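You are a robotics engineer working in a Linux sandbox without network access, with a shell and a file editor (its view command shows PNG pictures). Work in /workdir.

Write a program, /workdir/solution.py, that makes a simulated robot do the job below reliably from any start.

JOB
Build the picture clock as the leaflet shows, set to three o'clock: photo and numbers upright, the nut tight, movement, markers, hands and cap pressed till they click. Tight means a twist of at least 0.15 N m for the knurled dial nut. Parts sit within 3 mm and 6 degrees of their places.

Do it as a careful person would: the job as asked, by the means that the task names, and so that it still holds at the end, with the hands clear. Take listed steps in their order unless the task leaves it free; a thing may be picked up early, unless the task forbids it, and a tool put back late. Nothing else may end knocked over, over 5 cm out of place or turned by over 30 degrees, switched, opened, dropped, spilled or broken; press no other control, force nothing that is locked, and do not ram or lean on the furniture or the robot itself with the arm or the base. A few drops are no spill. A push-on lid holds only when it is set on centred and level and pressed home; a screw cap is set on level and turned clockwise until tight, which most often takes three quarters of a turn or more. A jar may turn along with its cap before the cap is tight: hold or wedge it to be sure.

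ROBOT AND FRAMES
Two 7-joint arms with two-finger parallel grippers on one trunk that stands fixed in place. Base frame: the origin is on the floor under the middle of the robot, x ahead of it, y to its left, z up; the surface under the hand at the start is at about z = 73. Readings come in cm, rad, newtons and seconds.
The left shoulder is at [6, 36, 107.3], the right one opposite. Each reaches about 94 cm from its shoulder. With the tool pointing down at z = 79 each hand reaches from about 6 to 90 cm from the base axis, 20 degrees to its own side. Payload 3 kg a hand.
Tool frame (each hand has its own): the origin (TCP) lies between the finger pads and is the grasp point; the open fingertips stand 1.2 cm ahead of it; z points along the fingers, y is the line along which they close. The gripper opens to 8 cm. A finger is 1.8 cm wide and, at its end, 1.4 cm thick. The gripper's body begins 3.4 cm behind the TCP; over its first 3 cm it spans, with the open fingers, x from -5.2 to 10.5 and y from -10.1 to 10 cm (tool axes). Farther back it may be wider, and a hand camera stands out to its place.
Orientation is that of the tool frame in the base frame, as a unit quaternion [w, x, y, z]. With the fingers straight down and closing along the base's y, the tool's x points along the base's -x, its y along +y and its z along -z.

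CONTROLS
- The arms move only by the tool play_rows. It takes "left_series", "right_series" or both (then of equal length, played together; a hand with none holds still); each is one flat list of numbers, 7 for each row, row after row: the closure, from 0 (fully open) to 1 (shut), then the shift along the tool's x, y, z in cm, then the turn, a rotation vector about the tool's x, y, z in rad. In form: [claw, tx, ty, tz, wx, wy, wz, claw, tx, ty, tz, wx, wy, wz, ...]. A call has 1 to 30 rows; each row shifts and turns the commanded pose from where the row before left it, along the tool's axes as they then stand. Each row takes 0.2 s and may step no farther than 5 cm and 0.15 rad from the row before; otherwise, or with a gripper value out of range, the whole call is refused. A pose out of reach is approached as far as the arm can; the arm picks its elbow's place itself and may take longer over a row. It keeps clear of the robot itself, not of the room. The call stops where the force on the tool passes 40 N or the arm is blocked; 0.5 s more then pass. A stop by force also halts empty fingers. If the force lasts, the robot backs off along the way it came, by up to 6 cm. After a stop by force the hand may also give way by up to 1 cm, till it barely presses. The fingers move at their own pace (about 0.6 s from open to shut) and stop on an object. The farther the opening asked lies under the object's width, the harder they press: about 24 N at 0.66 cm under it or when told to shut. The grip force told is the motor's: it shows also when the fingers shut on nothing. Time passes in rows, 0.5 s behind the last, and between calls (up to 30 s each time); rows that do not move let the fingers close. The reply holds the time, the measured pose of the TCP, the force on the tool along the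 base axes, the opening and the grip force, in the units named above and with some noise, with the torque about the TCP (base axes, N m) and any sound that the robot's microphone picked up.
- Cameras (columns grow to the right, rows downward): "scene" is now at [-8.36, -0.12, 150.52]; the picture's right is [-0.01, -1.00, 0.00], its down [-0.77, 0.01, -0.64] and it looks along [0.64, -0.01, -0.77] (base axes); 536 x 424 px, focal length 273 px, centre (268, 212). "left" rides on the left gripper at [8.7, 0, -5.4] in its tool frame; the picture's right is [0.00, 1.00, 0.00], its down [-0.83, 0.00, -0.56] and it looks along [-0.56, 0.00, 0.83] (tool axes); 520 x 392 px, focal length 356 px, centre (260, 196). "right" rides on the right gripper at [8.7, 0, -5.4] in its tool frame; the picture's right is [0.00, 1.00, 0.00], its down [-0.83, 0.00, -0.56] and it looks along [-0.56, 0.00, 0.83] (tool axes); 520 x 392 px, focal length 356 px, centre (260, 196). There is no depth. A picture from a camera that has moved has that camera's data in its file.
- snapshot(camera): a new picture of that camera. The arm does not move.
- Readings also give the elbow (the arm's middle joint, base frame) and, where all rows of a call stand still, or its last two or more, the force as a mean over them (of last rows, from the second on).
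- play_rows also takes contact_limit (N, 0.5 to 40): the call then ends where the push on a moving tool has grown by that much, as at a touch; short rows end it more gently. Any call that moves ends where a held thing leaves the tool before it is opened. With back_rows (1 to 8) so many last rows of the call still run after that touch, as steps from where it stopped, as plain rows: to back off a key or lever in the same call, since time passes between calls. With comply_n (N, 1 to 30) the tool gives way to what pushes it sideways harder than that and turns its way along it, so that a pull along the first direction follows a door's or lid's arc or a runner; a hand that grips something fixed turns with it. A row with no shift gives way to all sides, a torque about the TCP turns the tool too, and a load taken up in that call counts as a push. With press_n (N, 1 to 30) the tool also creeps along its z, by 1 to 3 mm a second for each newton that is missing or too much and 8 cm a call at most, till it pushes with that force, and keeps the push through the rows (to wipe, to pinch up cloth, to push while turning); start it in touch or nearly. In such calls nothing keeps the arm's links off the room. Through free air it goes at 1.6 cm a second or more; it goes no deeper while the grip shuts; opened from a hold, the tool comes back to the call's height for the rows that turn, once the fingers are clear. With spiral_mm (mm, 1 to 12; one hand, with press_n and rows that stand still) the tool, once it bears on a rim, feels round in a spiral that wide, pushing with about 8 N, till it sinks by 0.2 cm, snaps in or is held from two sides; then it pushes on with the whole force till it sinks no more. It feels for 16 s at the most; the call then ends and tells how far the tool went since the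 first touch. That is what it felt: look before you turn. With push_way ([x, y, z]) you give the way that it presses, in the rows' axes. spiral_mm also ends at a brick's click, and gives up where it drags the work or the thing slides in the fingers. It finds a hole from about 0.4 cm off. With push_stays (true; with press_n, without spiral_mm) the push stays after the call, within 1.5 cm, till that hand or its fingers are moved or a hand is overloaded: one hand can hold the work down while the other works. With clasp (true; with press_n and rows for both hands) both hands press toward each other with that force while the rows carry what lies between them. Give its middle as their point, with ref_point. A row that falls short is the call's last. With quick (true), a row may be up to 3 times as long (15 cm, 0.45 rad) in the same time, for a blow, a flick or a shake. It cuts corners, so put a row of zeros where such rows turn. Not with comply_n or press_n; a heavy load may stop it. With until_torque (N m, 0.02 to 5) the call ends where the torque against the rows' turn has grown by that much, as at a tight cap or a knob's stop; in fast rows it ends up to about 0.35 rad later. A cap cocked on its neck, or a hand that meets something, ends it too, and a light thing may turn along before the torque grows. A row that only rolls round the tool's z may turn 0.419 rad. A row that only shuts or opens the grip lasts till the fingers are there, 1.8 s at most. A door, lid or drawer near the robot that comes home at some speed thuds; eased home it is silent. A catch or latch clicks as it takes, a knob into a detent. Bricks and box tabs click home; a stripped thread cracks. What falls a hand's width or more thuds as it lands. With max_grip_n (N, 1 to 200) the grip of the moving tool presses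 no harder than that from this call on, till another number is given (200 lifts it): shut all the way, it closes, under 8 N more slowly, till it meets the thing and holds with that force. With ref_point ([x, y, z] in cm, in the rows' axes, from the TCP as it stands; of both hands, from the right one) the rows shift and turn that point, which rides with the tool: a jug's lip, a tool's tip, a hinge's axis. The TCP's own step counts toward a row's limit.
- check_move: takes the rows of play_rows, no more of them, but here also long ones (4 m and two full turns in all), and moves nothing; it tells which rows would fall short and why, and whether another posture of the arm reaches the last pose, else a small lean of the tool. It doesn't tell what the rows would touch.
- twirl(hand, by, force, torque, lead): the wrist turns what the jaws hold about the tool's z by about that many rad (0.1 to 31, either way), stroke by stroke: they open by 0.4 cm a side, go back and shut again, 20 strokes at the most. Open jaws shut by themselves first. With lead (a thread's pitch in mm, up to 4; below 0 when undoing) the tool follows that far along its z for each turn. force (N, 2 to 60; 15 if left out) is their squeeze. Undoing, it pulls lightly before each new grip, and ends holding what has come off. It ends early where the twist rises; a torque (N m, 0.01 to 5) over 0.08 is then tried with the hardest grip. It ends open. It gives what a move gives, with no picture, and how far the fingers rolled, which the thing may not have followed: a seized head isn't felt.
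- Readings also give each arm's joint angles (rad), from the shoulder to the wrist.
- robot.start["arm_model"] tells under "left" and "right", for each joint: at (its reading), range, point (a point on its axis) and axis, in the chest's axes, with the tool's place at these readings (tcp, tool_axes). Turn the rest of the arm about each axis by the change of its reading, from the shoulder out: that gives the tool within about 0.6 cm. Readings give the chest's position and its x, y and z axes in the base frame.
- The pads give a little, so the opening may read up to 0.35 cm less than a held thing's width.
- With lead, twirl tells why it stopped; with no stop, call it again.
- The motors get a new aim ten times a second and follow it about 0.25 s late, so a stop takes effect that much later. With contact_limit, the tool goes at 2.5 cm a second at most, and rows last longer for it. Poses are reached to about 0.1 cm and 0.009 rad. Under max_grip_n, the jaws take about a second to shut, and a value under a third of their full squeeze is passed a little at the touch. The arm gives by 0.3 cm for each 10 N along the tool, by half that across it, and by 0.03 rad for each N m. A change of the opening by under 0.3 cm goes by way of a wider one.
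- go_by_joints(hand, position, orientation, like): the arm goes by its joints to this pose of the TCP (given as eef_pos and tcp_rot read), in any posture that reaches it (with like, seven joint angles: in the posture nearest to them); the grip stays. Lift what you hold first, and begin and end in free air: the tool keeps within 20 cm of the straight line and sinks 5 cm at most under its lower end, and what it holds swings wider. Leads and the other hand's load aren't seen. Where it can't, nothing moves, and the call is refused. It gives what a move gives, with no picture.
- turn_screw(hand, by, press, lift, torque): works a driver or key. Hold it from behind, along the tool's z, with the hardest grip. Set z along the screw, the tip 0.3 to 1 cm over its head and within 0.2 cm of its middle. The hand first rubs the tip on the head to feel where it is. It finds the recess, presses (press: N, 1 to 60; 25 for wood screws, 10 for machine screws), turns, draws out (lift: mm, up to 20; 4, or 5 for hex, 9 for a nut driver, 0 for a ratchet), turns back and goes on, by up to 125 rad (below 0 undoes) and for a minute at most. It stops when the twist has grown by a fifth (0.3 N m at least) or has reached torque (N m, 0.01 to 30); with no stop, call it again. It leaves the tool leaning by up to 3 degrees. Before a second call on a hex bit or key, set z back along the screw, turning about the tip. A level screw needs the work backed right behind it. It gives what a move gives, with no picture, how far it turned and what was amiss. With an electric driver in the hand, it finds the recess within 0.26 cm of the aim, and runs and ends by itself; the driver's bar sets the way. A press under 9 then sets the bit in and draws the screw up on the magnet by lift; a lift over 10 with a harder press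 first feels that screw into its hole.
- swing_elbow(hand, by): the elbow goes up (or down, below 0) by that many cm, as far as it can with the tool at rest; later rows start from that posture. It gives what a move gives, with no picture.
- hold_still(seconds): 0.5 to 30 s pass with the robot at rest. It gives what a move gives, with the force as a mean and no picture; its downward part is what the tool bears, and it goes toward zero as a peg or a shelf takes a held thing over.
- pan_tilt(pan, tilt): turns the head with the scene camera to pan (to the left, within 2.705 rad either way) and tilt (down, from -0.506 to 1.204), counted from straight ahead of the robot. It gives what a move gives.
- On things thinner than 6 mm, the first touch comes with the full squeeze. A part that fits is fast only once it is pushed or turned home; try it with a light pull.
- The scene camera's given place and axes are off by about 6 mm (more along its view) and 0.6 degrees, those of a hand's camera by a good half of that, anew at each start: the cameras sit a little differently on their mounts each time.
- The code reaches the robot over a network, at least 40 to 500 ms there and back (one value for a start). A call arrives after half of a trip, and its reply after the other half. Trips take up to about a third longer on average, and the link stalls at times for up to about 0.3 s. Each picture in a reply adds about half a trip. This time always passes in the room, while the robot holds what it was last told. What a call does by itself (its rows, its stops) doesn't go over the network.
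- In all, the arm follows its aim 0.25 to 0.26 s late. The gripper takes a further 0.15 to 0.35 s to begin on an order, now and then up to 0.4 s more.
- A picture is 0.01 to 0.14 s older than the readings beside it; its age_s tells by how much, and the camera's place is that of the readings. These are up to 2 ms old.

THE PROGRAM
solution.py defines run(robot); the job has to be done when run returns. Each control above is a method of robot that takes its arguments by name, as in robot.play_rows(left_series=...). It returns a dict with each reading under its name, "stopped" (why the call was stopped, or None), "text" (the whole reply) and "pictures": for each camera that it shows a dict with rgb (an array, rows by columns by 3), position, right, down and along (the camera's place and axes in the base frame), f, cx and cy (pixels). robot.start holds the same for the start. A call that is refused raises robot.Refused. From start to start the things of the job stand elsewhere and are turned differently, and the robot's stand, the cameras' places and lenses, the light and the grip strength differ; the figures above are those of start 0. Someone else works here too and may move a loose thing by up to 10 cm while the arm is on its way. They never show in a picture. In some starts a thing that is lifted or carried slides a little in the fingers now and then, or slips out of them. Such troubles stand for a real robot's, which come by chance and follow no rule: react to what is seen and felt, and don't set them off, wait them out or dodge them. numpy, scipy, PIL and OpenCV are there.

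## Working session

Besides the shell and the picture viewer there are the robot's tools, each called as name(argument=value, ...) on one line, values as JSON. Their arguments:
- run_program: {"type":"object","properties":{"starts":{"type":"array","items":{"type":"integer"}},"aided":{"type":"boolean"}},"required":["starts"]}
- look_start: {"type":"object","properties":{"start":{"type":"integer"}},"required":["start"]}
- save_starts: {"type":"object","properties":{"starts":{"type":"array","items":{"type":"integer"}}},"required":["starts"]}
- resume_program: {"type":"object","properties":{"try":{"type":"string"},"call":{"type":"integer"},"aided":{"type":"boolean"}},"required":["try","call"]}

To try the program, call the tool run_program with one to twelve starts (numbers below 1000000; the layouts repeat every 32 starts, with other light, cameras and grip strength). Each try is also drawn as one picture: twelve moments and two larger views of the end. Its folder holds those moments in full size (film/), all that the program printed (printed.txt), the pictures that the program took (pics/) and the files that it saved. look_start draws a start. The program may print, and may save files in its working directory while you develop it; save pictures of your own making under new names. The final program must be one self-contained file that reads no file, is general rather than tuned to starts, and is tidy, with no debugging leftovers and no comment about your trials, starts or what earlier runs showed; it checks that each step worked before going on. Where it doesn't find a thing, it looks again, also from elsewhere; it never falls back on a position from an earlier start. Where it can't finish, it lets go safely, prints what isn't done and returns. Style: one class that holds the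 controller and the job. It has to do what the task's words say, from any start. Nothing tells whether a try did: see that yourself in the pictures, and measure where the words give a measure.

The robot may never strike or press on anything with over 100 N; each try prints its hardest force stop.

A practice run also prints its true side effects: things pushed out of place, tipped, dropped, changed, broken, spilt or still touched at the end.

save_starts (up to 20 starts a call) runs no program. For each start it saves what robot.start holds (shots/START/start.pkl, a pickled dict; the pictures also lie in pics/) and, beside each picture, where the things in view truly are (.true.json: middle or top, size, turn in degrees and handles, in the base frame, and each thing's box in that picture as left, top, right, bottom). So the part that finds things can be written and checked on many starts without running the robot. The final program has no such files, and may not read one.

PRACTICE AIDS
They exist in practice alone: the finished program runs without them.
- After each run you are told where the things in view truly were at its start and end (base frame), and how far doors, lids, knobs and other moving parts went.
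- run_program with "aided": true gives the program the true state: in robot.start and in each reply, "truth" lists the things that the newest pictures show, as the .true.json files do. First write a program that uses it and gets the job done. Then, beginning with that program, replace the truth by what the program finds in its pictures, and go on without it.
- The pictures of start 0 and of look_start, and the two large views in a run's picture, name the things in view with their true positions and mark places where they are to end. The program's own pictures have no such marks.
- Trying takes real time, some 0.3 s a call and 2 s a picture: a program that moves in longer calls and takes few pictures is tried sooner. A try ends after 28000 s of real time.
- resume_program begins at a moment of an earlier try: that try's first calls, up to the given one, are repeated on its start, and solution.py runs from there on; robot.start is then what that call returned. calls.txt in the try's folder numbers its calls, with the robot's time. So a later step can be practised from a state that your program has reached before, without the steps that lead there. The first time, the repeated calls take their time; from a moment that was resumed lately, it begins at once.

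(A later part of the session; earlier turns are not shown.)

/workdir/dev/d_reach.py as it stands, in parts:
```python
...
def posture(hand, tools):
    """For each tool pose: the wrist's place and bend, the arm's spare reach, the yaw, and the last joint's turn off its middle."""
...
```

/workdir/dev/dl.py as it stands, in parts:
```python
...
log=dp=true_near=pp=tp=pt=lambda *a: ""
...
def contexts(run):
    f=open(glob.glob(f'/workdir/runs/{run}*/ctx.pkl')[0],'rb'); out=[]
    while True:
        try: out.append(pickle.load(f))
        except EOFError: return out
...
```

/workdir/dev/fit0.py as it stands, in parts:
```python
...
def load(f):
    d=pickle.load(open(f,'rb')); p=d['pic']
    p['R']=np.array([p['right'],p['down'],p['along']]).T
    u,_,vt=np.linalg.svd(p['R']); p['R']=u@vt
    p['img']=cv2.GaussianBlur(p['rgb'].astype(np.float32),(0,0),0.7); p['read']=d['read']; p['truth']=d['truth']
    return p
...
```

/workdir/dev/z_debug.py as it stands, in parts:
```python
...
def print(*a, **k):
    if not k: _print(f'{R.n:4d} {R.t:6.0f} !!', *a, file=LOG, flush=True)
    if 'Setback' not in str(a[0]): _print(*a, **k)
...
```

```bash
cd /workdir; awk '$1>=185 && $1<=270' runs/036_start146/log.txt | cut -c1-230; cat dev/z_debug.py
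```

```text
 187    390     play_rows {'contact_limit': 5} pos [64.77, -21.06, 78.09] F [-0.5, 0.1, -0.4] w 3.76 
 191    460     twirl {'by': 20, 'force': 25, 'torque': 0.25, 'lead': 0.2} pos [64.7, -21.22, 77.94] F [0.7, -0.5, 0.3] w 3.88 
 191    460       ['fingers rolled: 18.85']
 194    462   case [64.64 -21.19 73.00 h-84.5 l0.0] d[-0.06 -0.14  0.  ] r agr 0.94
 195    467 !! Setback: the arm fell short
 195    467 FREE
 196    469 STEP nut real 820 cpu 61
 197    470 !! Setback: the arm can't rise
 197    470 FREE
 198    472 STEP nut real 824 cpu 61
 200    477   swing right [1.401, 1.459, -1.471, 1.901, 1.496, 1.44, 2.072] -> [0.379, 0.19, -0.038, 1.96, 0.01, 0.997, 0.035]
 205    485   case [64.63 -21.19 73.00 h-84.6 l0.0] d[-0.01  0.    0.  ] r agr 0.92
 210    496     play_rows {'contact_limit': 5} pos [64.6, -21.24, 78.1] F [-0.4, -0.2, 0.2] w 3.78 
 214    567     twirl {'by': 20, 'force': 25, 'torque': 0.25, 'lead': 0.2} pos [64.57, -21.34, 77.97] F [0.3, 0.4, 0.1] w 3.9 
 214    567       ['fingers rolled: 18.85']
 217    570   case [64.50 -21.34 73.00 h-84.9 l0.0] d[-0.13 -0.14  0.  ] r agr 0.94
 218    574 !! Setback: the arm fell short
 218    574 FREE
 219    575 STEP nut real 991 cpu 62
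 220    576 !! Setback: the arm can't rise
 220    576 FREE
 221    578 STEP nut real 994 cpu 62
 223    583   swing right [1.403, 1.431, -1.456, 1.909, 1.473, 1.414, 2.073] -> [0.375, 0.187, -0.033, 1.965, 0.002, 0.988, 0.042]
 228    591   case [64.48 -21.33 73.00 h-85.0 l0.0] d[-0.02  0.01  0.  ] r agr 0.94
 233    602     play_rows {'contact_limit': 5} pos [64.47, -21.27, 78.13] F [0.3, 0.5, 0.7] w 3.8 
 236    672     twirl {'by': 20, 'force': 25, 'torque': 0.25, 'lead': 0.2} pos [64.49, -21.28, 78.41] F [-0.2, -0.6, -0.2] w 3.85 
 236    672       ['fingers rolled: 12.584']
 239    674   case [64.33 -21.23 73.00 h-87.9 l0.0] d[-0.15  0.1   0.  ] r agr 0.92
 240    677 !! Setback: the arm fell short
 240    677 FREE
 241    678 STEP nut real 1144 cpu 63
 242    680 !! Setback: the arm can't rise
 242    680 FREE
 243    681 STEP nut real 1146 cpu 63
 245    686   swing right [1.4, 1.412, -1.445, 1.911, 1.464, 1.401, 2.072] -> [0.361, 0.187, -0.021, 1.962, 0.005, 0.991, 0.04]
 250    694   case [63.99 -20.51 73.00 h-88.5 l0.0] d[-0.34  0.72  0.  ] r agr 0.46
 255    706     play_rows {'contact_limit': 5} pos [63.99, -20.54, 78.13] F [-0.2, -0.5, 0.8] w 3.83 
 258    727     twirl {'by': 20, 'force': 25, 'torque': 0.25, 'lead': 0.2} pos [63.9, -20.47, 78.09] F [-0.2, 0.5, -0.1] w 0.0 the grip shut on nothing
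 258    727       ['fingers rolled: 0.646']
 263    735   case [65.05 -18.36 73.00 h-91.2 l0.0] d[1.06 2.15 0.  ] r[ 0 agr 0.66
 268    745     play_rows {'contact_limit': 5} pos [65.11, -18.35, 78.18] F [0.5, 0.2, 0.1] w 3.79 


# ================= development wrapper =================
import pickle, time, os, traceback, copy
cv2.setNumThreads(1)
np.set_printoptions(precision=2, suppress=True, linewidth=200, legacy='1.25')
LOG = open('log.txt', 'w'); CTX = open('ctx.pkl', 'wb'); T0 = time.time(); TRUTH = open('truth.pkl', 'wb')
class Proxy:
    def __init__(s, robot): s.r = robot; s.start = robot.start; s.Refused = robot.Refused; s.n = 0; s.t = 0; s.truth = None; s.last = robot.start
    def __getattr__(s, name):
        def call(**k):
            try: rep = getattr(s.r, name)(**k)
            except s.Refused as e: log('  REFUSED', name, str(e)[:200]); raise
            s.n += 1; s.t = rep.get('t', s.t); s.truth = rep.get('truth') or s.truth
            if rep.get('truth'): pickle.dump((s.n, rep['truth']), TRUTH); TRUTH.flush()
            opts = {a: b for a, b in k.items() if 'series' not in a and a not in ('push_way', 'hand', 'position', 'orientation', 'like')}
            if name == 'check_move':
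                if 'every row' not in rep['text']: log('  check_move', rep['text'][:200])
            elif name != 'snapshot':
                h = B.hand or 'right'; heard = re.findall(r'heard[^\n]*', rep['text'])
                if opts or rep['stopped'] or heard or VERBOSE:
                    log('   ', name, opts, 'pos', rep[h + '_eef_pos'], 'F', rep[h + '_contact_force'], 'w', rep[h + '_width'], (rep['stopped'] or '')[:110], *heard)
                if name == 'twirl': log('     ', [l for l in rep['text'].split('\n') if 'roll' in l][:1])
            return rep
        return call
VERBOSE = False; INJECT = False
def log(*a): print(f'{R.n:4d} {R.t:6.0f}', *a, file=LOG, flush=True)
def pp(p): return f'[{p[0,3]:.2f} {p[1,3]:.2f} {p[2,3]:.2f} h{np.degrees(heading(p)):.1f} l{np.degrees(lean(p)):.1f}]'
def tp(p): return f'[{p[0,3]:.2f} {p[1,3]:.2f} {p[2,3]:.2f} y{np.degrees(np.arctan2(-p[0,1],p[1,1])):.0f} p{np.degrees(np.arcsin(p[2,0])):.0f}]'
def dp(a, b): return f'd{b[:3,3]-a[:3,3]} r{np.degrees(turn_between(a,b))}'
def pt(p): return f'{p.kind}{"" if p.number is None else p.number}{pp(p.pose)} m{p.merit:.2f}'
def true_near(at):
    ts = [t for t in R.truth or [] if 'case' not in t['name'] and 'rack' not in t['name']]
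    if not ts: return ''
    t = min(ts, key=lambda t: np.linalg.norm(np.array(t['centre']) - at)); return f"TRUE {t['name']} {t['centre']} y{t.get('yaw')} t{t.get('tilt')}"
def state(s): return {k: v for k, v in vars(s).items() if k not in ('robot', 'reading', 'walls', 'obstacles', 'stage', 'offsets')}
class Debug(ClockBuilder):
    stage = ''
    def look(s):
        v = super().look()
        pickle.dump(dict(n=R.n, stage=s.stage, hand=v.hand, width=v.width, told=v.told, tool=v.tool, f=v.f, state=state(s)), CTX); CTX.flush(); return v
    def survey(s):
        s.stage = 'survey'; log('SURVEY'); t = time.process_time(); super().survey()
        log('  case', pp(s.case), 'rack', pp(s.rack), 'cpu', round(time.process_time() - t))
        for p in s.loose: log('   ', pt(p))
        pickle.dump((np.float16(s.walls), np.float16(s.obstacles)), open(f'maps{R.n}.pkl', 'wb'))
    def search(s, place):
        s.stage = 'search'; old = list(s.loose); log('  search', place); super().search(place)
        log('    new', [pt(p) for p in s.loose if not any(p is o for o in old)], 'gone', [pt(o) for o in old if not any(p is o for p in s.loose)])
    def attempt(s, step):
        log('STEP', step.name, f'real {time.time()-T0:.0f} cpu {time.process_time():.0f}'); pickle.dump(state(s), open(f'st/{R.n}.pkl', 'wb'))
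        return super().attempt(step)
    def choose(s, step):
        p, m, r = super().choose(step); log('  choose', pt(p), m.hand, 'ROOM' * r, 'DRAG' * m.drags, 'OFF' * abs(m.aside), 'final' if m.final else 'ROUGH' if m.rough else 'aside', f'cost {m.cost:.1f} open {m.opening:.1f}', tp(p.pose @ m.hold), '->', tp(m.end @ m.hold)); return p, m, r
    def inspect(s, part, move):
        s.stage = 'inspect'; a = part.pose; ok = None
        try: ok = super().inspect(part, move); return ok
        finally: log('  inspect', ok, pt(part), dp(a, part.pose), true_near(hub_of(part)))
    def pick(s, part, move):
        s.stage = 'pick'; g = part.pose @ move.hold; r = super().pick(part, move); log('  picked w', r, s.width(), 'bend', posture(s.hand, s.tool()[None]).bend, s.reading[s.hand + '_joint angles']); return r
    def fit_boards(s, *a):
        r = super().fit_boards(*a); log('  calib', *[f'{h} {dp(np.eye(4), c.fault)}' for h, c in s.cameras.items()], pp(r[0]), pp(r[1])); return r
    def check_hold(s, view):
        a = s.held.pose; r = super().check_hold(view); m = SHAPES[s.held.part.kind]; p = view.tool @ s.held.pose
        log('  hold', dp(a, s.held.pose), f'agr {agreement([view], m, view.tool @ a):.2f}->{agreement([view], m, p):.2f}', 'mid', carry(p, m.middle), pp(p), true_near(carry(p, m.middle))); return r
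    def check_case(s, view, *a):
        b = s.case
        try: return super().check_case(view, *a)
        finally: log('  case', pp(s.case), dp(b, s.case)[:22], f"agr {agreement([view], SHAPES['case face'], s.case, s.built()):.2f}")
    def swing(s, goal):
        a = s.reading[s.hand + '_joint angles']; super().swing(goal)
        if abs(a[2]) > 1.2: log('  swing', s.hand, a, '->', s.reading[s.hand + '_joint angles'])
    tries = {}
    def holding_at(s, pose):
        if INJECT and s.stage == 'insert' and s.held.part.kind in BLADES and s.tries[s.held.part.kind] < 2: pose = pose @ yawed((0, 0, 0), 0.25 if s.held.part.kind == 'hour' else -0.3)
        return super().holding_at(pose)
    def find_boards(s, v):
        super().find_boards(v)
        if INJECT: s.steps = [t for t in s.steps if t.kind not in MARKERS]
    def kinds_left(s): return super().kinds_left() + ['tile', 'stud'] * INJECT
    def withdraw(s):
        try:
            s.stage = 'final'; s.look_at(carry(s.case, (7, 7, 5)), distance=13)
        except Exception as e: log('final look', e)
        return super().withdraw()
    def insert(s, *a): s.stage = 'insert'; s.tries[a[0].kind] = s.tries.get(a[0].kind, 0) + 1; return super().insert(*a)
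    def lay(s, end): s.stage = 'lay'; log('  lay', pp(end)); return super().lay(end)
    def push_home(s, step):
        ok = super().push_home(step); log('  home', ok, pp(inverse(s.case) @ s.tool() @ s.held.pose), 'seat', pp(step.seat)); return ok
    def verify(s, step):
        s.stage = 'verify'; return super().verify(step)
    def free_hand(s): s.stage = 'free'; log('FREE'); return super().free_hand()
_print = print
def print(*a, **k):
    if not k: _print(f'{R.n:4d} {R.t:6.0f} !!', *a, file=LOG, flush=True)
    if 'Setback' not in str(a[0]): _print(*a, **k)
RESUME = None
def run(robot):
    global R, B
    os.makedirs('st', exist_ok=True); R = Proxy(robot); B = Debug(R)
    try:
        if RESUME:
            d, n = RESUME; d = '/workdir/runs/' + d; R.n = n; vars(B).update(pickle.load(open(f'{d}/st/{n}.pkl', 'rb')))
            f = max((int(f[4:-4]) for f in os.listdir(d) if f.startswith('maps') and int(f[4:-4]) <= n))
            B.walls, B.obstacles = map(np.float32, pickle.load(open(f'{d}/maps{f}.pkl', 'rb')))
            pickle.dump((np.float16(B.walls), np.float16(B.obstacles)), open(f'maps{n}.pkl', 'wb'))
            if 'left_eef_pos' not in B.reading: B.reading = R.hold_still(seconds=0.5)
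        B.build()
    except Exception:
        log(traceback.format_exc()); _print(traceback.format_exc()[-600:])
    import resource; log('END', resource.getrusage(0).ru_maxrss >> 10, 'MB', f'real {time.time()-T0:.0f} cpu {time.process_time():.0f}')
```

```bash
cd /workdir; for r in runs/036* runs/029* runs/028*; do echo "$r: $(grep -A1 "twirl" $r/log.txt | grep -o "rolled: [0-9.]*\|pos \[[^]]*\]" | tr '\n' ' ')"; done; awk '$1>=262 && $1<=290' runs/036_start146/log.txt | cut -c1-230
```

```text
runs/036_start144: pos [58.82, -23.45, 78.02] rolled: 19.024 pos [58.36, -21.51, 78.05] rolled: 18.85 pos [56.68, -16.53, 78.21] rolled: 0.663 
runs/036_start146: pos [64.7, -21.22, 77.94] rolled: 18.85 pos [64.57, -21.34, 77.97] rolled: 18.85 pos [64.49, -21.28, 78.41] rolled: 12.584 pos [63.9, -20.47, 78.09] rolled: 0.646 
runs/036_start148: pos [68.23, -13.08, 77.97] rolled: 18.675 pos [68.11, -13.26, 77.91] rolled: 18.675 
runs/036_start149: pos [73.1, -14.65, 77.98] rolled: 18.5 pos [73.03, -14.65, 78.02] rolled: 18.5 pos [73.02, -14.61, 78.14] rolled: 0.297 
runs/036_start151: pos [62.92, -13.16, 77.92] rolled: 18.675 pos [62.79, -13.33, 77.94] rolled: 18.675 
runs/036_start153: pos [68.56, -17.23, 77.92] rolled: 18.675 pos [68.57, -17.48, 77.93] rolled: 18.675 pos [68.63, -17.44, 78.31] rolled: 15.533 
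runs/036_start154: pos [68.56, -19.23, 77.99] rolled: 18.675 pos [68.57, -19.35, 77.93] rolled: 18.675 
runs/036_start155: pos [62.95, -3.08, 77.97] rolled: 18.675 pos [63.07, -3.35, 77.91] rolled: 18.675 
runs/036_start161: pos [69.27, -13.11, 78.02] rolled: 18.5 pos [69.28, -13.16, 77.92] rolled: 18.5 
runs/036_start169: pos [67.87, -13.07, 78.02] rolled: 18.675 pos [67.88, -13.21, 77.91] rolled: 18.675 
runs/029_start128: pos [66.53, -3.52, 77.95] rolled: 18.675 pos [66.42, -3.66, 77.93] rolled: 18.675 
runs/029_start129: pos [68.96, -13.24, 78.01] rolled: 18.5 pos [68.92, -13.35, 77.93] rolled: 18.5 pos [68.87, -13.28, 78.21] rolled: 10.367 
runs/029_start130: pos [67.88, -3.04, 77.93] rolled: 18.675 pos [67.8, -3.13, 78.02] rolled: 18.675 
runs/029_start132: pos [62.97, -2.95, 77.92] rolled: 18.675 pos [62.98, -3.07, 77.92] rolled: 18.675 
runs/029_start133: pos [44.46, -8.31, 78.04] rolled: 18.85 pos [44.37, -8.37, 77.97] rolled: 15.359 pos [44.36, -8.32, 78.09] rolled: 3.944 
runs/029_start137: pos [67.92, -13.03, 78.01] rolled: 18.675 pos [67.73, -13.2, 77.97] rolled: 18.029 
runs/029_start138: pos [63.44, 7.1, 77.99] rolled: 18.5 pos [63.41, 7.11, 78.03] rolled: 18.5 
runs/029_start141: pos [68.09, -18.38, 77.94] rolled: 18.675 pos [68.07, -18.4, 77.94] rolled: 18.675 
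runs/029_start143: pos [69.06, -22.59, 77.97] rolled: 18.85 pos [68.93, -22.64, 77.95] rolled: 18.85 
runs/029_start145: pos [63.76, -2.2, 77.93] rolled: 18.675 pos [63.62, -2.22, 77.96] rolled: 18.675 
runs/029_start46: pos [63.08, -10.02, 77.92] rolled: 18.85 pos [63.18, -10.2, 77.91] rolled: 18.85 
runs/028_start104: pos [67.86, -3.13, 77.93] rolled: 18.675 pos [67.84, -3.21, 77.93] rolled: 18.675 
runs/028_start43: pos [68.85, -29.93, 78.02] rolled: 18.675 pos [68.81, -30.05, 78.11] rolled: 18.675 
runs/028_start46: pos [63.14, -10.15, 77.93] rolled: 18.85 pos [63.0, -10.23, 77.98] rolled: 18.204 
runs/028_start54: pos [62.65, -3.84, 77.99] rolled: 18.675 pos [62.52, -3.92, 77.94] rolled: 18.675 
runs/028_start61: pos [64.46, -8.89, 77.94] rolled: 18.85 pos [64.38, -8.95, 77.97] rolled: 18.972 
runs/028_start67: pos [68.91, -17.19, 77.95] rolled: 18.675 pos [68.8, -17.19, 77.97] rolled: 18.675 
runs/028_start88: pos [65.53, -5.27, 77.91] rolled: 18.675 pos [65.44, -5.31, 77.91] rolled: 18.675 pos [65.47, -5.09, 78.23] rolled: 0.75 
runs/028_start94: pos [67.81, -8.13, 78.03] rolled: 18.675 pos [67.86, -8.15, 77.92] rolled: 18.675 
 263    735   case [65.05 -18.36 73.00 h-91.2 l0.0] d[1.06 2.15 0.  ] r[ 0 agr 0.66
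 268    745     play_rows {'contact_limit': 5} pos [65.11, -18.35, 78.18] F [0.5, 0.2, 0.1] w 3.79 
 273    752     play_rows {'until_torque': 0.2} pos [65.07, -18.44, 78.18] F [0.7, 0.4, 0.4] w 2.44 stopped in row 2 (right hand): the torque grew by the amount asked; the commanded pose is now the measured one
 276    755   case [64.98 -18.41 73.00 h-91.6 l0.0] d[-0.07 -0.05  0.  ] r agr 0.87
 276    755   verify nut d[-0.01 -0.   -0.06] r[ 0.15 -0.09  0.  ] 0.6 TRUE knurled dial nut [65.1, -18.4, 77.1] y46.0 t0
 276    755 STEP tile 9 real 1243 cpu 65
 277    755   choose tile9[35.37 -7.30 73.00 h36.8 l0.0] m0.73 right    final cost 0.0 open 3.8 [35.37 -7.30 75.28 y127 p-0] -> [65.20 -10.61 78.08 y-2 p-0]
 280    764     play_rows {'contact_limit': 5} pos [35.35, -7.25, 77.84] F [0.3, 0.8, -0.1] w 3.83 
 281    764   inspect True tile9[35.38 -7.33 73.00 h36.9 l0.0] m0.81 d[ 0.01 -0.04  0.  ] r[0.   0.   0.03] TRUE number nine tile [35.4, -7.3, 73.8] y37.0 t0
 285    773     play_rows {'contact_limit': 4} pos [35.37, -7.33, 75.22] F [0.3, 0.3, -0.6] w 3.83 
 290    781   picked w True 2.47 bend [0.19] [0.34, 0.339, 0.323, 2.63, -0.518, 0.223, -1.059]
```

```bash
cd /workdir; cat dev/d_reach.py
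```

```text
# ---------------------------------------------------------------- room for the hand and reach of the arm

SIDES = {"left": 1, "right": -1}
UPPER_ARM, FOREARM = 32.65, 39.25
PARKED = {hand: tool_pose((40, 37 * side, 108), 0) for hand, side in SIDES.items()}
READY = {hand: tool_pose((62, 16 * side, 102), -0.3 * side) for hand, side in SIDES.items()}


def lattice(xs, ys, zs, spacing):
    """Points on the sides and on the leading face of a box in the tool's frame."""
    points = np.array(list(product(*(np.linspace(*ends, 2 + int(np.ptp(ends) / spacing)) for ends in (xs, ys, zs)))))
    return points[(points == points.max(0)).any(1) | (points == points.min(0))[:, :2].any(1)]


FINGER = np.vstack([lattice((-0.9, 0.9), (0, 1.4), (-0.7, 1.2), 0.65),
                    [(x, y, z) for x in (-1.1, 0, 1.1) for y, z in ((2.1, -1.6), (2.8, -2.6))]])
BODY = np.vstack([lattice((-2.1, 2.1), (-10.2, 10.2), (-4.6, -3.4), 1.3), lattice((-2.2, 2.2), (-10.2, 10.2), (-13, -6), 2.3),
                  lattice((-5.2, -2), (-1.6, 1.6), (-8.5, -4.5), 1.3), lattice((3, 10.5), (-1.5, 1.5), (-8.3, -5.3), 1.4),
                  *[np.c_[ring(4.6, count=14), np.full(14, z)] for z in (-11, -14, -17, -20, -23, -27)]])
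SIGHT = np.linspace((1.7, 0, -1.5), (8.6, 0, -7.5), 9)
WRIST = np.vstack([np.c_[ring(7 * np.cos(a), count=14), np.full(14, -7 * np.sin(a))] for a in (0, 0.6, 1.1, 1.4)])


def widened(heights):
    """The heights as the fingers and the hand's body must respect them, each with four growing margins."""
    def grown(margins):
        return np.dstack([cv2.dilate(heights, disc(beside)) + TABLE + over for beside, over in margins])

    return Bag(fingers=grown(((0.2, 0.08), (0.2, 0.08), (0.4, 0.08), (0.8, 0.08))),
               body=grown(((0.4, 0.2), (0.8, 0.35), (1.4, 0.5), (2.6, 0.8))))


def posture(hand, tools):
    """For each tool pose: the wrist's place and bend, the arm's spare reach, the yaw, and the last joint's turn off its middle."""
    shoulder, along = np.array([6, 36 * SIDES[hand], 107.3]), tools[:, :3, 2]
    flange = tools[:, :3, 3] - 20.7 * along
    outward = unit((flange - shoulder) * (1, 1, 0))
    wrist = flange - 8.8 * unit(outward - along * (outward * along).sum(1, keepdims=True))
    span = np.linalg.norm(wrist - shoulder, axis=1)
    forearm_dip = (np.arccos(np.clip((FOREARM ** 2 + span ** 2 - UPPER_ARM ** 2) / (2 * FOREARM * span), -1, 1))
                   - np.arcsin((wrist - shoulder)[:, 2] / span) + 0.21)
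    middle = np.arctan2(outward[:, 1], outward[:, 0]) - SIDES[hand] * np.pi / 4
    twist = wrap(np.arctan2(-tools[:, 0, 1], tools[:, 1, 1]) - middle)
    return Bag(wrist=wrist, bend=np.arccos(np.clip((outward * along).sum(1), -1, 1)) - forearm_dip,
               slack=UPPER_ARM + FOREARM - span, yaw=middle + twist, twist=np.abs(twist))


def intrusion(heights, tools, points, origins=None):
    """For each tool pose and margin, how far the points lie under the heights."""
    world = (points @ tools[:, :3, :3].transpose(0, 2, 1) if origins is None else points) \
        + (tools[:, :3, 3] if origins is None else origins)[:, None]
    return (heights[map_cells(world)] - np.float32(world[..., 2:])).max(1)


def finger_points(opening):
    return np.vstack([(FINGER + (0, opening / 2, 0)) * (1, side, 1) for side in (1, -1)])


def effort(hand, tools, opening, room, lenient=False):
    """How awkward each tool pose is for the hand: 0 with room and reach to spare, infinite where it can't be."""
    tools = np.reshape(tools, (-1, 4, 4))
    arm, across = posture(hand, tools), -SIDES[hand] * tools[:, 1, 3]
    cost = ramp(-arm.slack, -4, -0.7) + 0.6 * ramp(arm.twist, 1.2, 2.55) + ramp(across, 6, 24)
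    cost += 4 * ramp(-arm.slack, -0.7, 0.3) + 2 * ramp(arm.twist, 2.55, 2.8) + 3 * ramp(-arm.bend, 0.3, 0.6)
    cost[(arm.slack < 0.7 - 0.7 * lenient) | (arm.slack > 46 + 3 * lenient) | (arm.twist > 2.55 + 0.25 * lenient) | (across > 24 + lenient)] = np.inf
    possible = np.flatnonzero(np.isfinite(cost))
    for chunk in (possible[k:k + 300] for k in range(0, len(possible), 300)):
        for depth in (intrusion(room.fingers, tools[chunk], finger_points(opening)),
                      np.maximum(intrusion(room.body, tools[chunk], BODY),
                                 intrusion(room.body, tools[chunk], WRIST, arm.wrist[chunk]))):
            cost[chunk] += np.array([np.inf, 3 if lenient else np.inf, 1.2, 0.35, 0])[(depth <= 0).sum(1)]
    return cost


def path(hand, start, end, step=4.0, turn=0.14):
    """Tool poses from start (left out) to end, turning the way that the last joint allows."""
    ends = np.array([start, end])
    first, last = (np.r_[tool[:3, 3], yaw, turn_between(np.eye(4), inverse(tool_pose((0, 0, 0), yaw)) @ tool)]
                   for tool, yaw in zip(ends, posture(hand, ends).yaw))
    way = last - first
    count = int(max(np.linalg.norm(way[:3]) / step, (abs(way[3]) + np.linalg.norm(way[4:])) / turn)) + 1
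    return [tool_pose(x[:3], x[3]) @ rigid(turn=x[4:]) for x in np.linspace(first, last, count + 1)[1:]]


def sweep(hand, start, goals, step=4.0, turn=0.14):
    poses = [start]
    for goal in goals:
        poses += path(hand, poses[-1], goal, step, turn)
    return poses


def raised(tool, by):
    return shifted(tool, by * UP)


def route(hand, start, end, load, room):
    """Waypoints from start to end: up as far as the fingers and their load need, across and down."""
    def drawn_in(tool, by, height):
        inward = np.r_[(42, 8 * SIDES[hand]) - tool[:2, 3], 0]
        return shifted(tool, inward * min(1, by / (np.linalg.norm(inward) + 1e-6)) + max(0, height - tool[2, 3]) * UP)

    def waypoints(first, last, height):
        return [drawn_in(start, 0, height), drawn_in(start, first, height), drawn_in(end, last, height), drawn_in(end, 0, height)]

    options = []
    for first, last in ((0, 0), (10, 0), (0, 10), (10, 10), (22, 22)):
        tools = np.array(sweep(hand, start, waypoints(first, last, 0), 1.5))
        arm = posture(hand, tools)
        depth = np.max([intrusion(room.body, tools, load), intrusion(room.body, tools, BODY),
                        intrusion(room.body, tools, WRIST, arm.wrist)], 0)[:, 1:] + 1.0
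        for margin, risk in enumerate((8, 3, 0)):
            height = np.max((tools[:, 2, 3] + depth[:, margin])[depth[:, margin] > 0], initial=TABLE)
            cost = risk + max(0, height - 82) + 0.3 * (first + last) + 20 * max(0, 0.5 - arm.slack.min())
            options.append((cost, first, last, height))
    _, first, last, height = min(options)
    if height > 112:
        raise RuntimeError("there is no clear way for the hand")
    return waypoints(first, last, height) + [end]


# ---------------------------------------------------------------- the leaflet's steps and how to hold the parts

def handling(width, band, low, entry, force):
    """How to hold and fit a part: its width between the fingers, the heights on it that they may pinch, the
    least height of the fingertips over its foot, how high over its seat it can first touch, and the push."""
    return Bag(width=width, band=band, low=low, entry=entry, force=force)


HANDLING = {
    "movement": handling(1.2, (2.2, 3.8), 2.0, 3.1, 20), "photo": handling(3.36, (0.45, 1.4), 0.57, 4.5, 10),
    "nut": handling(2.6, (0, 0.76), 0.2, 3.1, 5), "tile": handling(2.6, (0.8, 1.7), 1.08, 0.8, 12),
    "stud": handling(1.6, (0.8, 1.6), 1.08, 0.8, 12), "hour": handling(1.8, (0, 0.8), 0.2, 2.2, 12),
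    "minute": handling(1.8, (0, 0.8), 0.2, 1.3, 12), "cap": handling(1.62, (0, 0.8), 0.18, 0.5, 12),
    "candle": handling(2.2, (6.0, 7.8), 5.8, 0, 0),
}
BLADES = {"hour": (1, 0, 0), "minute": (0, 1, 0)}
UPRIGHTING = [(0, 0), (0.15, 1.5), (0.95, 4), (QUARTER, 5), (1.75, 5.5), (1.85, 6.5), (1.95, 8)]  # (tilt when put down, cost)


def leaflet_steps(case):
    def step(name, kind, seat, number=None):
        return Bag(name=name, kind=kind, seat=rigid(seat), number=number, surveys=0, done=False)

    holes = sorted(STUD_HOLES, key=lambda hole: carry(case, (*hole, 0))[1])
    return [step("movement", "movement", (0, 0, 0.5)), step("photo", "photo", (0, 0, 2.3), 0), step("nut", "nut", (0, 0, 3.7)),
            *[step(f"tile {number}", "tile", (*hole, CASE_TOP - PIN), number) for number, hole in TILE_HOLES.items()],
            *[step(f"stud {k + 1}", "stud", (*hole, CASE_TOP - PIN)) for k, hole in enumerate(holes)],
            step("hour hand", "hour", (0, 0, 4.6)), step("minute hand", "minute", (0, 0, 5.5)), step("cap", "cap", (0, 0, 6.3))]


def upright(part):
    return lean(part.pose) < 0.2


def lowest(points, pose):
    return carry(pose, points)[:, 2].min()


def grasps(part, manner):
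    """Ways to pinch the part, as a list of groups of (tool pose, cost); those of a group differ only by a shift.

    A rough pinch comes from any side, so that the part may turn as the fingers close. One that is
    set aside has the part by one finger, which sweeps it along the table toward the other.
    """
    how, axis = HANDLING[part.kind], part.pose[:3, 2]
    line = carry(part.pose, np.outer(np.linspace(*how.band, 17), UP))
    limit = part.pose[2, 3] + how.low if upright(part) and not manner.aside else lowest(SHAPES[part.kind].corners, part.pose) + 0.15
    pitches = (0, -0.2, 0.2, -0.35, 0.35, -0.5, 0.5, 0.6, -0.65, -0.8) if upright(part) or manner.aside else np.arange(-0.88, 0.6, 0.08)
    if abs(axis[2]) < 0.95 and not manner.rough:
        yaws = np.arctan2(axis[1], axis[0]) + turns(2)
    else:
        yaws = heading(part.pose) + turns(4 if part.kind == "tile" and not manner.rough else 48 if manner.lenient else 24)
    groups = []
    for yaw, pitch in product(yaws, pitches):
        tool, cost, over = tool_pose(line[8], yaw, pitch), (2.5 if upright(part) or manner.rough else 0.5) * abs(pitch), 0
        if manner.rough:
            across = carry(inverse(tool) @ part.pose, SHAPES[part.kind].corners)[:, 1]
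            spare = manner.opening - np.ptp(across)
            if spare < 0.3:
                continue
            tool = tool @ rigid((0, (across.min() + across.max() + manner.aside * (spare - 0.5)) / 2, 0))
            cost += abs(np.sin(2 * (yaw - heading(part.pose))))
        if part.kind in BLADES:
            toward_camera = tool_pose((0, 0, 0), yaw)[:3, 0] @ part.pose[:3, :3] @ BLADES[part.kind]
            cost += 0.8 * (1 - toward_camera) if abs(toward_camera) > 0.6 else 3
            over = 0.1 * (abs(toward_camera) <= 0.6)
        tool = raised(tool, max(limit + over - lowest(FINGER, tool), -0.3))
        group = []
        for slide in np.linspace(-1.6, 1.6, 17):
            slid = shifted(tool, slide * np.array([np.cos(yaw), np.sin(yaw), 0]))
            x, _, z = ((line - slid[:3, 3]) @ slid[:3, :3]).T
            pinched = (np.abs(x) < 0.75) & (z < 1.2)
            length = pinched.mean() * np.ptp(how.band)
            if length > 0.28:
                group.append((slid, cost + 4 * max(0, 0.55 - length) + 0.8 * abs(x[pinched].mean())))
        if group:
            groups.append(sorted(group, key=lambda grasp: grasp[1])[:6])
    return groups


def touches(part):
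    """Ways to set the tip of one open finger on the part's top or on its blade, grouped like grasps."""
    points = [np.r_[hub_of(part)[:2], carry(part.pose, SHAPES[part.kind].corners)[:, 2].max()]]
    if part.kind in BLADES:
        blade = np.array(BLADES[part.kind])
        points.append(carry(part.pose, ((SHAPES[part.kind].corners @ blade).max() - 0.8) * blade + 0.15 * UP))
    groups = []
    for point, yaw, pitch, side in product(points, turns(48), (-0.2, -0.5, -0.65, -0.8), (1, -1)):
        tool = tool_pose(point, yaw, pitch) @ rigid(turn=(0.02 * side, 0, 0)) @ rigid((0.9, -4.7 * side, -1.2))
        groups.append([(tool, abs(pitch))])
    return groups


def pickups(part, hand, room, manner, failures=()):
    """The grasps that the hand can reach, as (the tool's pose in the part's frame, cost); the best first.

    A grasp costs more if the camera can't see the part from it or if one like it has failed. After two, it is left out.
    """
    def distrust(tool):
        alike = sum(gap(old, tool) < 2 and np.linalg.norm(turn_between(old, tool)) < 0.5 for old in failures)
        return (0, 3, np.inf)[min(alike, 2)] + 3 * (intrusion(room.fingers, tool[None], SIGHT)[0, 0] > 0)

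    groups = touches(part) if manner.drags else grasps(part, manner)
    costs = iter(effort(hand, [tool for group in groups for tool, _ in group], manner.opening, room, manner.lenient))
    best = [min(((tool, cost + next(costs)) for tool, cost in group), key=lambda grasp: grasp[1]) for group in groups]
    holds = [(inverse(part.pose) @ tool, cost + distrust(tool)) for tool, cost in best]
    return sorted((hold for hold in holds if hold[1] < np.inf), key=lambda hold: hold[1])


def manner_of(opening, lenient=True, rough=False, aside=0, drags=False):
    """A way to go about a part: the fingers' opening, whether the hand may come very near other things, and the kind of hold."""
    return Bag(opening=opening, lenient=lenient, rough=rough, aside=aside, drags=drags)


def manners(part):
    """Ways to go about picking the part up, from the safest to the last resort."""
    width = HANDLING[part.kind].width
    ways = [manner_of(width + 1.2, False), manner_of(width + 0.5, False), manner_of(width + 0.35)]
    if part.kind == "tile" or part.kind in ROUND and not upright(part):
        ways += [manner_of(width + more, rough=True) for more in (1.4, 1.0, 0.6)]
    if part.kind not in ("movement", "photo", "candle"):
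        ways += [manner_of(opening, lenient, True, aside) for lenient in (False, True) for opening in (4.5, 6, 8) for aside in (1, -1)]
    return ways


def access(part, heights, failures):
    """The cost of the safest way to pinch the part among these heights; infinite if there is none."""
    room = widened(heights)
    for rank, manner in enumerate(manner for manner in manners(part) if not manner.aside):
        costs = [cost for hand in SIDES for _, cost in pickups(part, hand, room, manner, failures)]
        if costs:
            return 2 * rank + min(costs)
    return np.inf


def layings(part, hold, spots, yaw, rough):
    """Poses to put the held part down in, as (pose, cost): upright, or else nearer to it, or at least in the open."""
    now, axis = lean(part.pose), (part.pose @ hold)[:3, 1]
    tilts = [(now, 0 if upright(part) else 12 + 12 * part.layings)]
    if not rough:
        tilts = [(0, 0)] if upright(part) else tilts + [(tilt, cost) for tilt, cost in UPRIGHTING if tilt < now - 0.3]
    toward_upright = np.sign(np.cross(part.pose[:3, 2], UP) @ axis) if now < 3 else 0
    for (tilt, cost), way in product(tilts, (1, -1)):
        turned = rigid(turn=way * (now - tilt) * axis) @ part.pose
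        if (way == (toward_upright or 1) or now >= 3) and (turned @ hold)[2, 2] < -0.55:
            turned = raised(turned, TABLE - min(lowest(SHAPES[part.kind].corners, turned), lowest(FINGER, turned @ hold) - 0.12))
            fall = lowest(SHAPES[part.kind].corners, turned) - TABLE
            for turn in turns(12):
                pose = yawed((0, 0, 0), turn) @ turned
                astray = 0 if part.kind in ROUND else 0.2 * abs(wrap(heading(pose) - yaw))
                for place, crowding in spots:
                    yield shifted(pose, np.r_[place - pose[:2, 3], 0]), cost + crowding + astray + (10 if tilt < 0.2 else 1) * fall


def cheapest_moves(hand, options, release, room, lenient=False):
    """Of the options (hold, end pose of the part, cost), those whose end the hand can reach, with their whole cost."""
    costs = effort(hand, [end @ hold for hold, end, _ in options], release, room, lenient) + [cost for _, _, cost in options]
    return [Bag(hand=hand, hold=options[k][0], end=options[k][1], cost=costs[k]) for k in np.argsort(costs)[:12] if costs[k] < np.inf]


def open_spots(heights, count=3):
    """Places on the table where both hands have the most room to put a part down, as (place, cost)."""
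    cost = (ramp(-distance_to(heights > 0), -8, -2.5) * 3 + ramp(-distance_to(heights > 3), -13, -5)
            + np.linalg.norm((PLACES - (44, 0)) / (14, 22), axis=-1) ** 2 + 9 * (PLACES[..., 0] < 36))
    spots = []
    for _ in range(count):
        cell = np.unravel_index(cost.argmin(), CELLS)
        spots.append((map_place(cell), 0.5 * cost[cell]))
        cost[away_from(map_place(cell)) < 7] = np.inf
    return spots


def viewing_pose(point, yaw, pitch, distance):
    """The tool pose whose camera looks at the point from that far."""
    camera = tool_pose((0, 0, 0), yaw, pitch) @ MOUNT
    return tool_pose(point - distance * camera[:3, 2] - camera[:3, 3], yaw, pitch)
```

```bash
cd /workdir; cat dev/dl.py | head -60; cat > dev/q53.py <<'E'
import sys
exec(open('/workdir/dev/dl.py').read())
for run in sys.argv[1:]:
    lines=open(f'/workdir/runs/{run}/log.txt').read().split('\n')
    tw=[int(l.split()[0]) for l in lines if 'twirl' in l]
    out=[]
    for c in contexts(run):
        if any(-8<=c['n']-t<=4 for t in tw):
            p=posture(c['hand'],c['tool'][None]); out.append(f"{c['n']}:{c['hand'][0]} yaw {p.yaw[0]:.2f} tw {p.twist[0]:.2f}")
    print(run,tw,out)
E
timeout 300 python dev/q53.py 036_start144 036_start146 036_start148 036_start154 036_start155; python - <<'E'
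import pickle,glob
s=pickle.load(open(glob.glob('/workdir/shots/*/start.pkl')[0],'rb'))
for h in ('left','right'):
    m=s['arm_model'][h]; print(h, m if not isinstance(m,dict) else {k:(v if k!='joints' else [(j['at'],j['range']) for j in v]) for k,v in m.items()})
E
```

```text
import os; os.environ['OMP_NUM_THREADS']='1'; os.environ['OPENBLAS_NUM_THREADS']='1'
import glob,pickle,json,time,sys
for f in sorted(glob.glob('/workdir/dev/[a-e]_*.py')): exec(compile(open(f).read(),f,'exec'))
cv2.setNumThreads(1)
_mv=make_view
def make_view(p,h,w,c):
    if 'tool' not in p: p=dict(p,tool=rigid(p['position'],Rotation.from_matrix(np.array([p[k] for k in ('right','down','along')]).T).as_rotvec())@inverse(MOUNT))
    return _mv(p,h,w,c)
START0=pickle.load(open('/workdir/shots/0/start.pkl','rb'))
log=dp=true_near=pp=tp=pt=lambda *a: ""
np.set_printoptions(precision=3,suppress=True,linewidth=170)
STARTS=[32,33,35,41,42,43,49,54,56,58,59,61]
def survey(s):
    S=pickle.load(open(sorted(glob.glob(f'/workdir/runs/*_start{s}/survey.pkl'))[-1],'rb'))
    cams={h:Bag(fault=np.eye(4),wood=wood_hue([v['pic'] for v in S if v['hand']==h])) for h in ('left','right')}
    V=[make_view(v['pic'],v['hand'],v['read'][v['hand']+'_width'],cams[v['hand']]) for v in S]
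    T={}
    for v in S:
        for t in v['truth'] or []: T[(t['name'],tuple(t['centre']))]=t
    return V,list(T.values()),cams
def old(f,hand,cam,width=8.0): return make_view(pickle.load(open(f,'rb'))['pic'],hand,width,cam)
def show(view,items,k=2,box=None,gamma=.8):
    im=cv2.resize(view.rgb[...,::-1],None,fx=k,fy=k,interpolation=cv2.INTER_CUBIC); im=np.uint8(255*(im/255.)**gamma); mid=None
    for m,p in items:
        e=trace(view,SHAPES[m] if isinstance(m,str) else m,p)
        for u,v in e.pixels: cv2.circle(im,(int(round((u+.5)*k-.5)),int(round((v+.5)*k-.5))),1 if k>2.5 else 0,(0,0,255),-1)
        if mid is None: mid=project(view,carry(p,(SHAPES[m] if isinstance(m,str) else m).middle))*k
    if box: im=cv2.getRectSubPix(im,(box,box),(float(mid[0]),float(mid[1])))
    return im
def sheet(ims,n,name='a'):
    ims=list(ims); ims+=[ims[0]*0]*(-len(ims)%n)
    cv2.imwrite(f'/workdir/v/{name}.png',np.vstack([np.hstack(ims[i:i+n]) for i in range(0,len(ims),n)]))
def heat(a,lo,hi): return cv2.applyColorMap(np.uint8(255*ramp(a,lo,hi))[::-1,::-1],cv2.COLORMAP_JET)
def boards(s):
    V,T,cams=survey(s); f=f'/workdir/v/b{s}.pkl'
    if os.path.exists(f):
        case,rack,faults=pickle.load(open(f,'rb'))
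        for h in cams: cams[h].fault=faults[h]
        for v in V: aim_view(v,faults[v.hand])
    else:
        case=find_board(V,list(TILE_HOLES.values())+STUD_HOLES,CASE_TOP,QUARTER)
        rack=find_board(V,RACK_ROUND_HOLES+RACK_SQUARE_HOLES,RACK_TOP,np.pi)
        case,rack=calibrate(V,[(SHAPES['case face'],case),(SHAPES['rack'],rack)],cams)
        case=upright_case(V,case)
        rack=max((rack,rack@yawed((0,0,0),np.pi)),key=lambda p:agreement(V,SHAPES['rack'],p))
        pickle.dump((case,rack,{h:cams[h].fault for h in cams}),open(f,'wb'))
    return V,T,cams,case,rack

def kind_of(n):
    for k,w in [('movement','movement'),('photo','photo'),('nut','dial nut'),('tile','tile'),('stud','stud'),('hour','hour hand'),('minute','minute'),('cap','center cap')]:
        if w in n: return k
def centre(p): return carry(p.pose,SHAPES[p.kind].middle)
def socks(case,rack): return np.vstack([carry(P,np.c_[H,np.zeros(len(H))])[:,:2] for P,H in [(case,list(TILE_HOLES.values())+STUD_HOLES),(rack,RACK_ROUND_HOLES+RACK_SQUARE_HOLES)]])
def judge(P,T):
    used=set(); good=[]; errs=[]
    for t in T:
        k=kind_of(t['name'])
        if not k: continue
        d=[np.hypot(*(centre(p)[:2]-t['centre'][:2])) for p in P]; i=int(np.argmin(d)); p=P[i]
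        if d[i]>(3 if k in('hour','minute','movement') else 1.2): print('   MISS',k,t['centre'],t.get('tilt')); continue
036_start144 [161, 189, 212] ['154:r yaw 1.30 tw 0.22', '164:r yaw 4.00 tw 2.98', '192:r yaw 4.17 tw 3.12', '215:r yaw 1.38 tw 0.23']
036_start146 [191, 214, 236, 258] ['194:r yaw 4.17 tw 3.14', '217:r yaw 4.17 tw 3.14', '228:r yaw 2.09 tw 0.90', '239:r yaw 3.73 tw 2.70', '250:r yaw 2.09 tw 0.89', '261:r yaw 1.43 tw 0.38']
036_start148 [151, 173] ['146:r yaw 0.82 tw 0.32', '154:r yaw -1.93 tw 3.07', '167:r yaw 0.48 tw 0.66', '176:r yaw -1.92 tw 3.06']
036_start154 [159, 184] ['152:r yaw 0.83 tw 0.22', '162:r yaw -1.93 tw 2.97', '187:r yaw -1.93 tw 2.98']
036_start155 [160, 180] ['163:r yaw -1.67 tw 2.98', '173:r yaw 0.74 tw 0.56', '183:r yaw -1.67 tw 2.97']
left {'at': [0.30631, 0.17069, 0.0939, 1.99718, -0.01937, 0.97442, 0.40998], 'range': [[-2.86234, 2.86234], [-1.72788, 1.72788], [-2.86234, 2.86234], [0.10472, 3.03687], [-2.86234, 2.86234], [-0.57596, 3.12414], [-3.64774, 2.07694]], 'point': [[6.0, 36.0, 0.0], [6.0, 36.0, 0.0], [11.12, 34.38, 31.14], [18.6, 31.2, 29.75], [52.06, 16.85, 15.0], [52.06, 16.85, 15.0], [60.13, 13.34, 4.3]], 'axis': [[0.0, 0.0, -1.0], [0.3015, 0.9535, 0.0], [-0.162, 0.0512, -0.9855], [0.3883, 0.9214, -0.0159], [-0.7589, 0.3296, 0.5616], [0.3983, 0.9173, 0.0], [-0.0001, 0.0, 1.0]], 'slides': [False, False, False, False, False, False, False], 'tcp': [60.13, 13.34, -5.7], 'tool_axes': [[-1.0, -0.0004, -0.0001], [-0.0004, 1.0, 0.0], [0.0001, 0.0, -1.0]]}
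right {'at': [0.09041, 0.03822, 0.00506, 2.2129, -0.00035, 0.89047, 0.09547], 'range': [[-2.86234, 2.86234], [-1.72788, 1.72788], [-2.86234, 2.86234], [0.10472, 3.03687], [-2.86234, 2.86234], [-0.57596, 3.12414], [-3.64774, 2.07694]], 'point': [[6.0, -36.0, 0.0], [6.0, -36.0, 0.0], [7.2, -35.89, 31.58], [15.41, -35.1, 31.26], [50.29, -31.76, 13.52], [50.29, -31.76, 13.52], [59.05, -30.91, 2.82]], 'axis': [[0.0, 0.0, 1.0], [-0.0903, 0.9959, 0.0], [0.038, 0.0034, 0.9993], [-0.0955, 0.9954, 0.0002], [0.7738, 0.0743, -0.6291], [-0.0956, 0.9954, 0.0], [0.0, 0.0, -1.0]], 'slides': [False, False, False, False, False, False, False], 'tcp': [59.05, -30.91, -7.18], 'tool_axes': [[-1.0, -0.0004, 0.0], [-0.0004, 1.0, 0.0], [0.0, 0.0, -1.0]]}
```

```bash
cd /workdir; awk '$1>=545 || $1<=60' runs/036_start144/log.txt | grep -v "go_by_joints\|fits \|calib" | cut -c1-240
```

```text
   0      0 SURVEY
 547   1115   case [56.24 -16.54 73.00 h-92.4 l0.0] d[-0.02 -0.03  0.  ] r agr 0.91
 547   1115   verify stud 6 d[0.01 0.   0.02] r[-0.05  0.1  -0.  ] 0.75 TRUE round hour stud [48.7, -11.8, 76.7] y91.0 t0
 547   1115 STEP stud 7 real 1982 cpu 364
 547   1115   search [ 34.6 -61.6]
 557   1166     new [] gone []
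 557   1166   search [ 90.4 -66.6]
 565   1179     new [] gone []
 565   1179   search [ 71.  -67.2]
 571   1190     new [] gone []
 571   1190   search [ 90.8 -48.2]
 577   1196     new [] gone []
 577   1196 SURVEY
 621   1236   case [56.30 -16.53 73.00 h-92.4 l0.0] rack [61.05 7.60 73.00 h-90.0 l0.0] cpu 59
 621   1236     minute[75.32 -42.40 73.00 h-8.3 l0.0] m0.65
 621   1236     hour[35.26 -38.38 73.00 h-0.9 l0.0] m0.69
 621   1236     cap[53.72 -36.59 73.00 h-2.5 l0.0] m0.60
 621   1236     stud[53.58 -9.11 73.00 h-2.2 l0.0] m0.59
 621   1236     stud[61.37 -9.39 73.00 h1.7 l0.0] m0.61
 621   1236     candle[61.06 24.63 73.00 h0.0 l0.0] m0.61
 621   1236     candle[70.12 24.60 73.00 h0.0 l0.0] m0.57
 621   1236     minute[46.85 -16.53 73.00 h1.4 l0.0] m0.45
 621   1236     minute[56.08 -6.68 73.00 h-96.1 l0.0] m0.39
 621   1236     cap[60.05 -5.60 74.10 h-179.4 l180.0] m0.43
 621   1236     stud[51.93 -6.23 73.77 h88.9 l90.0] m0.53
 621   1236   search [56.08 -6.68 73.4 ]
 629   1278     new ['cap[60.13 -4.96 73.80 h-100.2 l90.0] m0.40'] gone ['minute[56.08 -6.68 73.00 h-96.1 l0.0] m0.39', 'cap[60.05 -5.60 74.10 h-179.4 l180.0] m0.43']
 629   1278   search [60.05 -5.6  73.6 ]
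 635   1288     new ['stud[59.97 -6.57 73.77 h88.6 l90.0] m0.46'] gone ['cap[60.13 -4.96 73.80 h-100.2 l90.0] m0.40']
 635   1288 SURVEY
 679   1355   case [56.30 -16.52 73.00 h-92.4 l0.0] rack [61.05 7.60 73.00 h-90.0 l0.0] cpu 41
 679   1355     minute[75.32 -42.40 73.00 h-8.3 l0.0] m0.65
 679   1355     hour[35.26 -38.38 73.00 h-0.9 l0.0] m0.69
 679   1355     cap[53.72 -36.59 73.00 h-2.5 l0.0] m0.60
 679   1355     stud[53.58 -9.11 73.00 h-2.2 l0.0] m0.59
 679   1355     stud[61.37 -9.39 73.00 h1.7 l0.0] m0.61
 679   1355     minute[46.85 -16.53 73.00 h1.4 l0.0] m0.45
 679   1355     stud[51.93 -6.23 73.77 h88.9 l90.0] m0.53
 679   1355     stud[59.97 -6.57 73.77 h88.6 l90.0] m0.46
 679   1355     candle[61.06 24.63 73.00 h0.0 l0.0] m0.55
 679   1355     candle[70.09 24.60 73.00 h0.0 l0.0] m0.56
 679   1355     minute[56.62 -6.73 73.00 h89.2 l0.0] m0.37
 679   1355   search [56.62 -6.73 73.4 ]
 687   1396     new [] gone ['minute[56.62 -6.73 73.00 h89.2 l0.0] m0.37']
 687   1396   search [ 36.  -59.6]
 695   1412     new [] gone []
 695   1412   search [ 74.4 -66. ]
 703   1428     new [] gone []
 703   1428   search [34.2 42.4]
 714   1449     new [] gone []
 714   1449   search [34.  21.4]
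 724   1472     new [] gone []
 724   1472 !! Gave up on stud 7: its part is not to be found within reach. Not done: stud 7, stud 8, hour hand, minute hand, cap.
 732   1518 END 267 MB real 3491 cpu 1343
```

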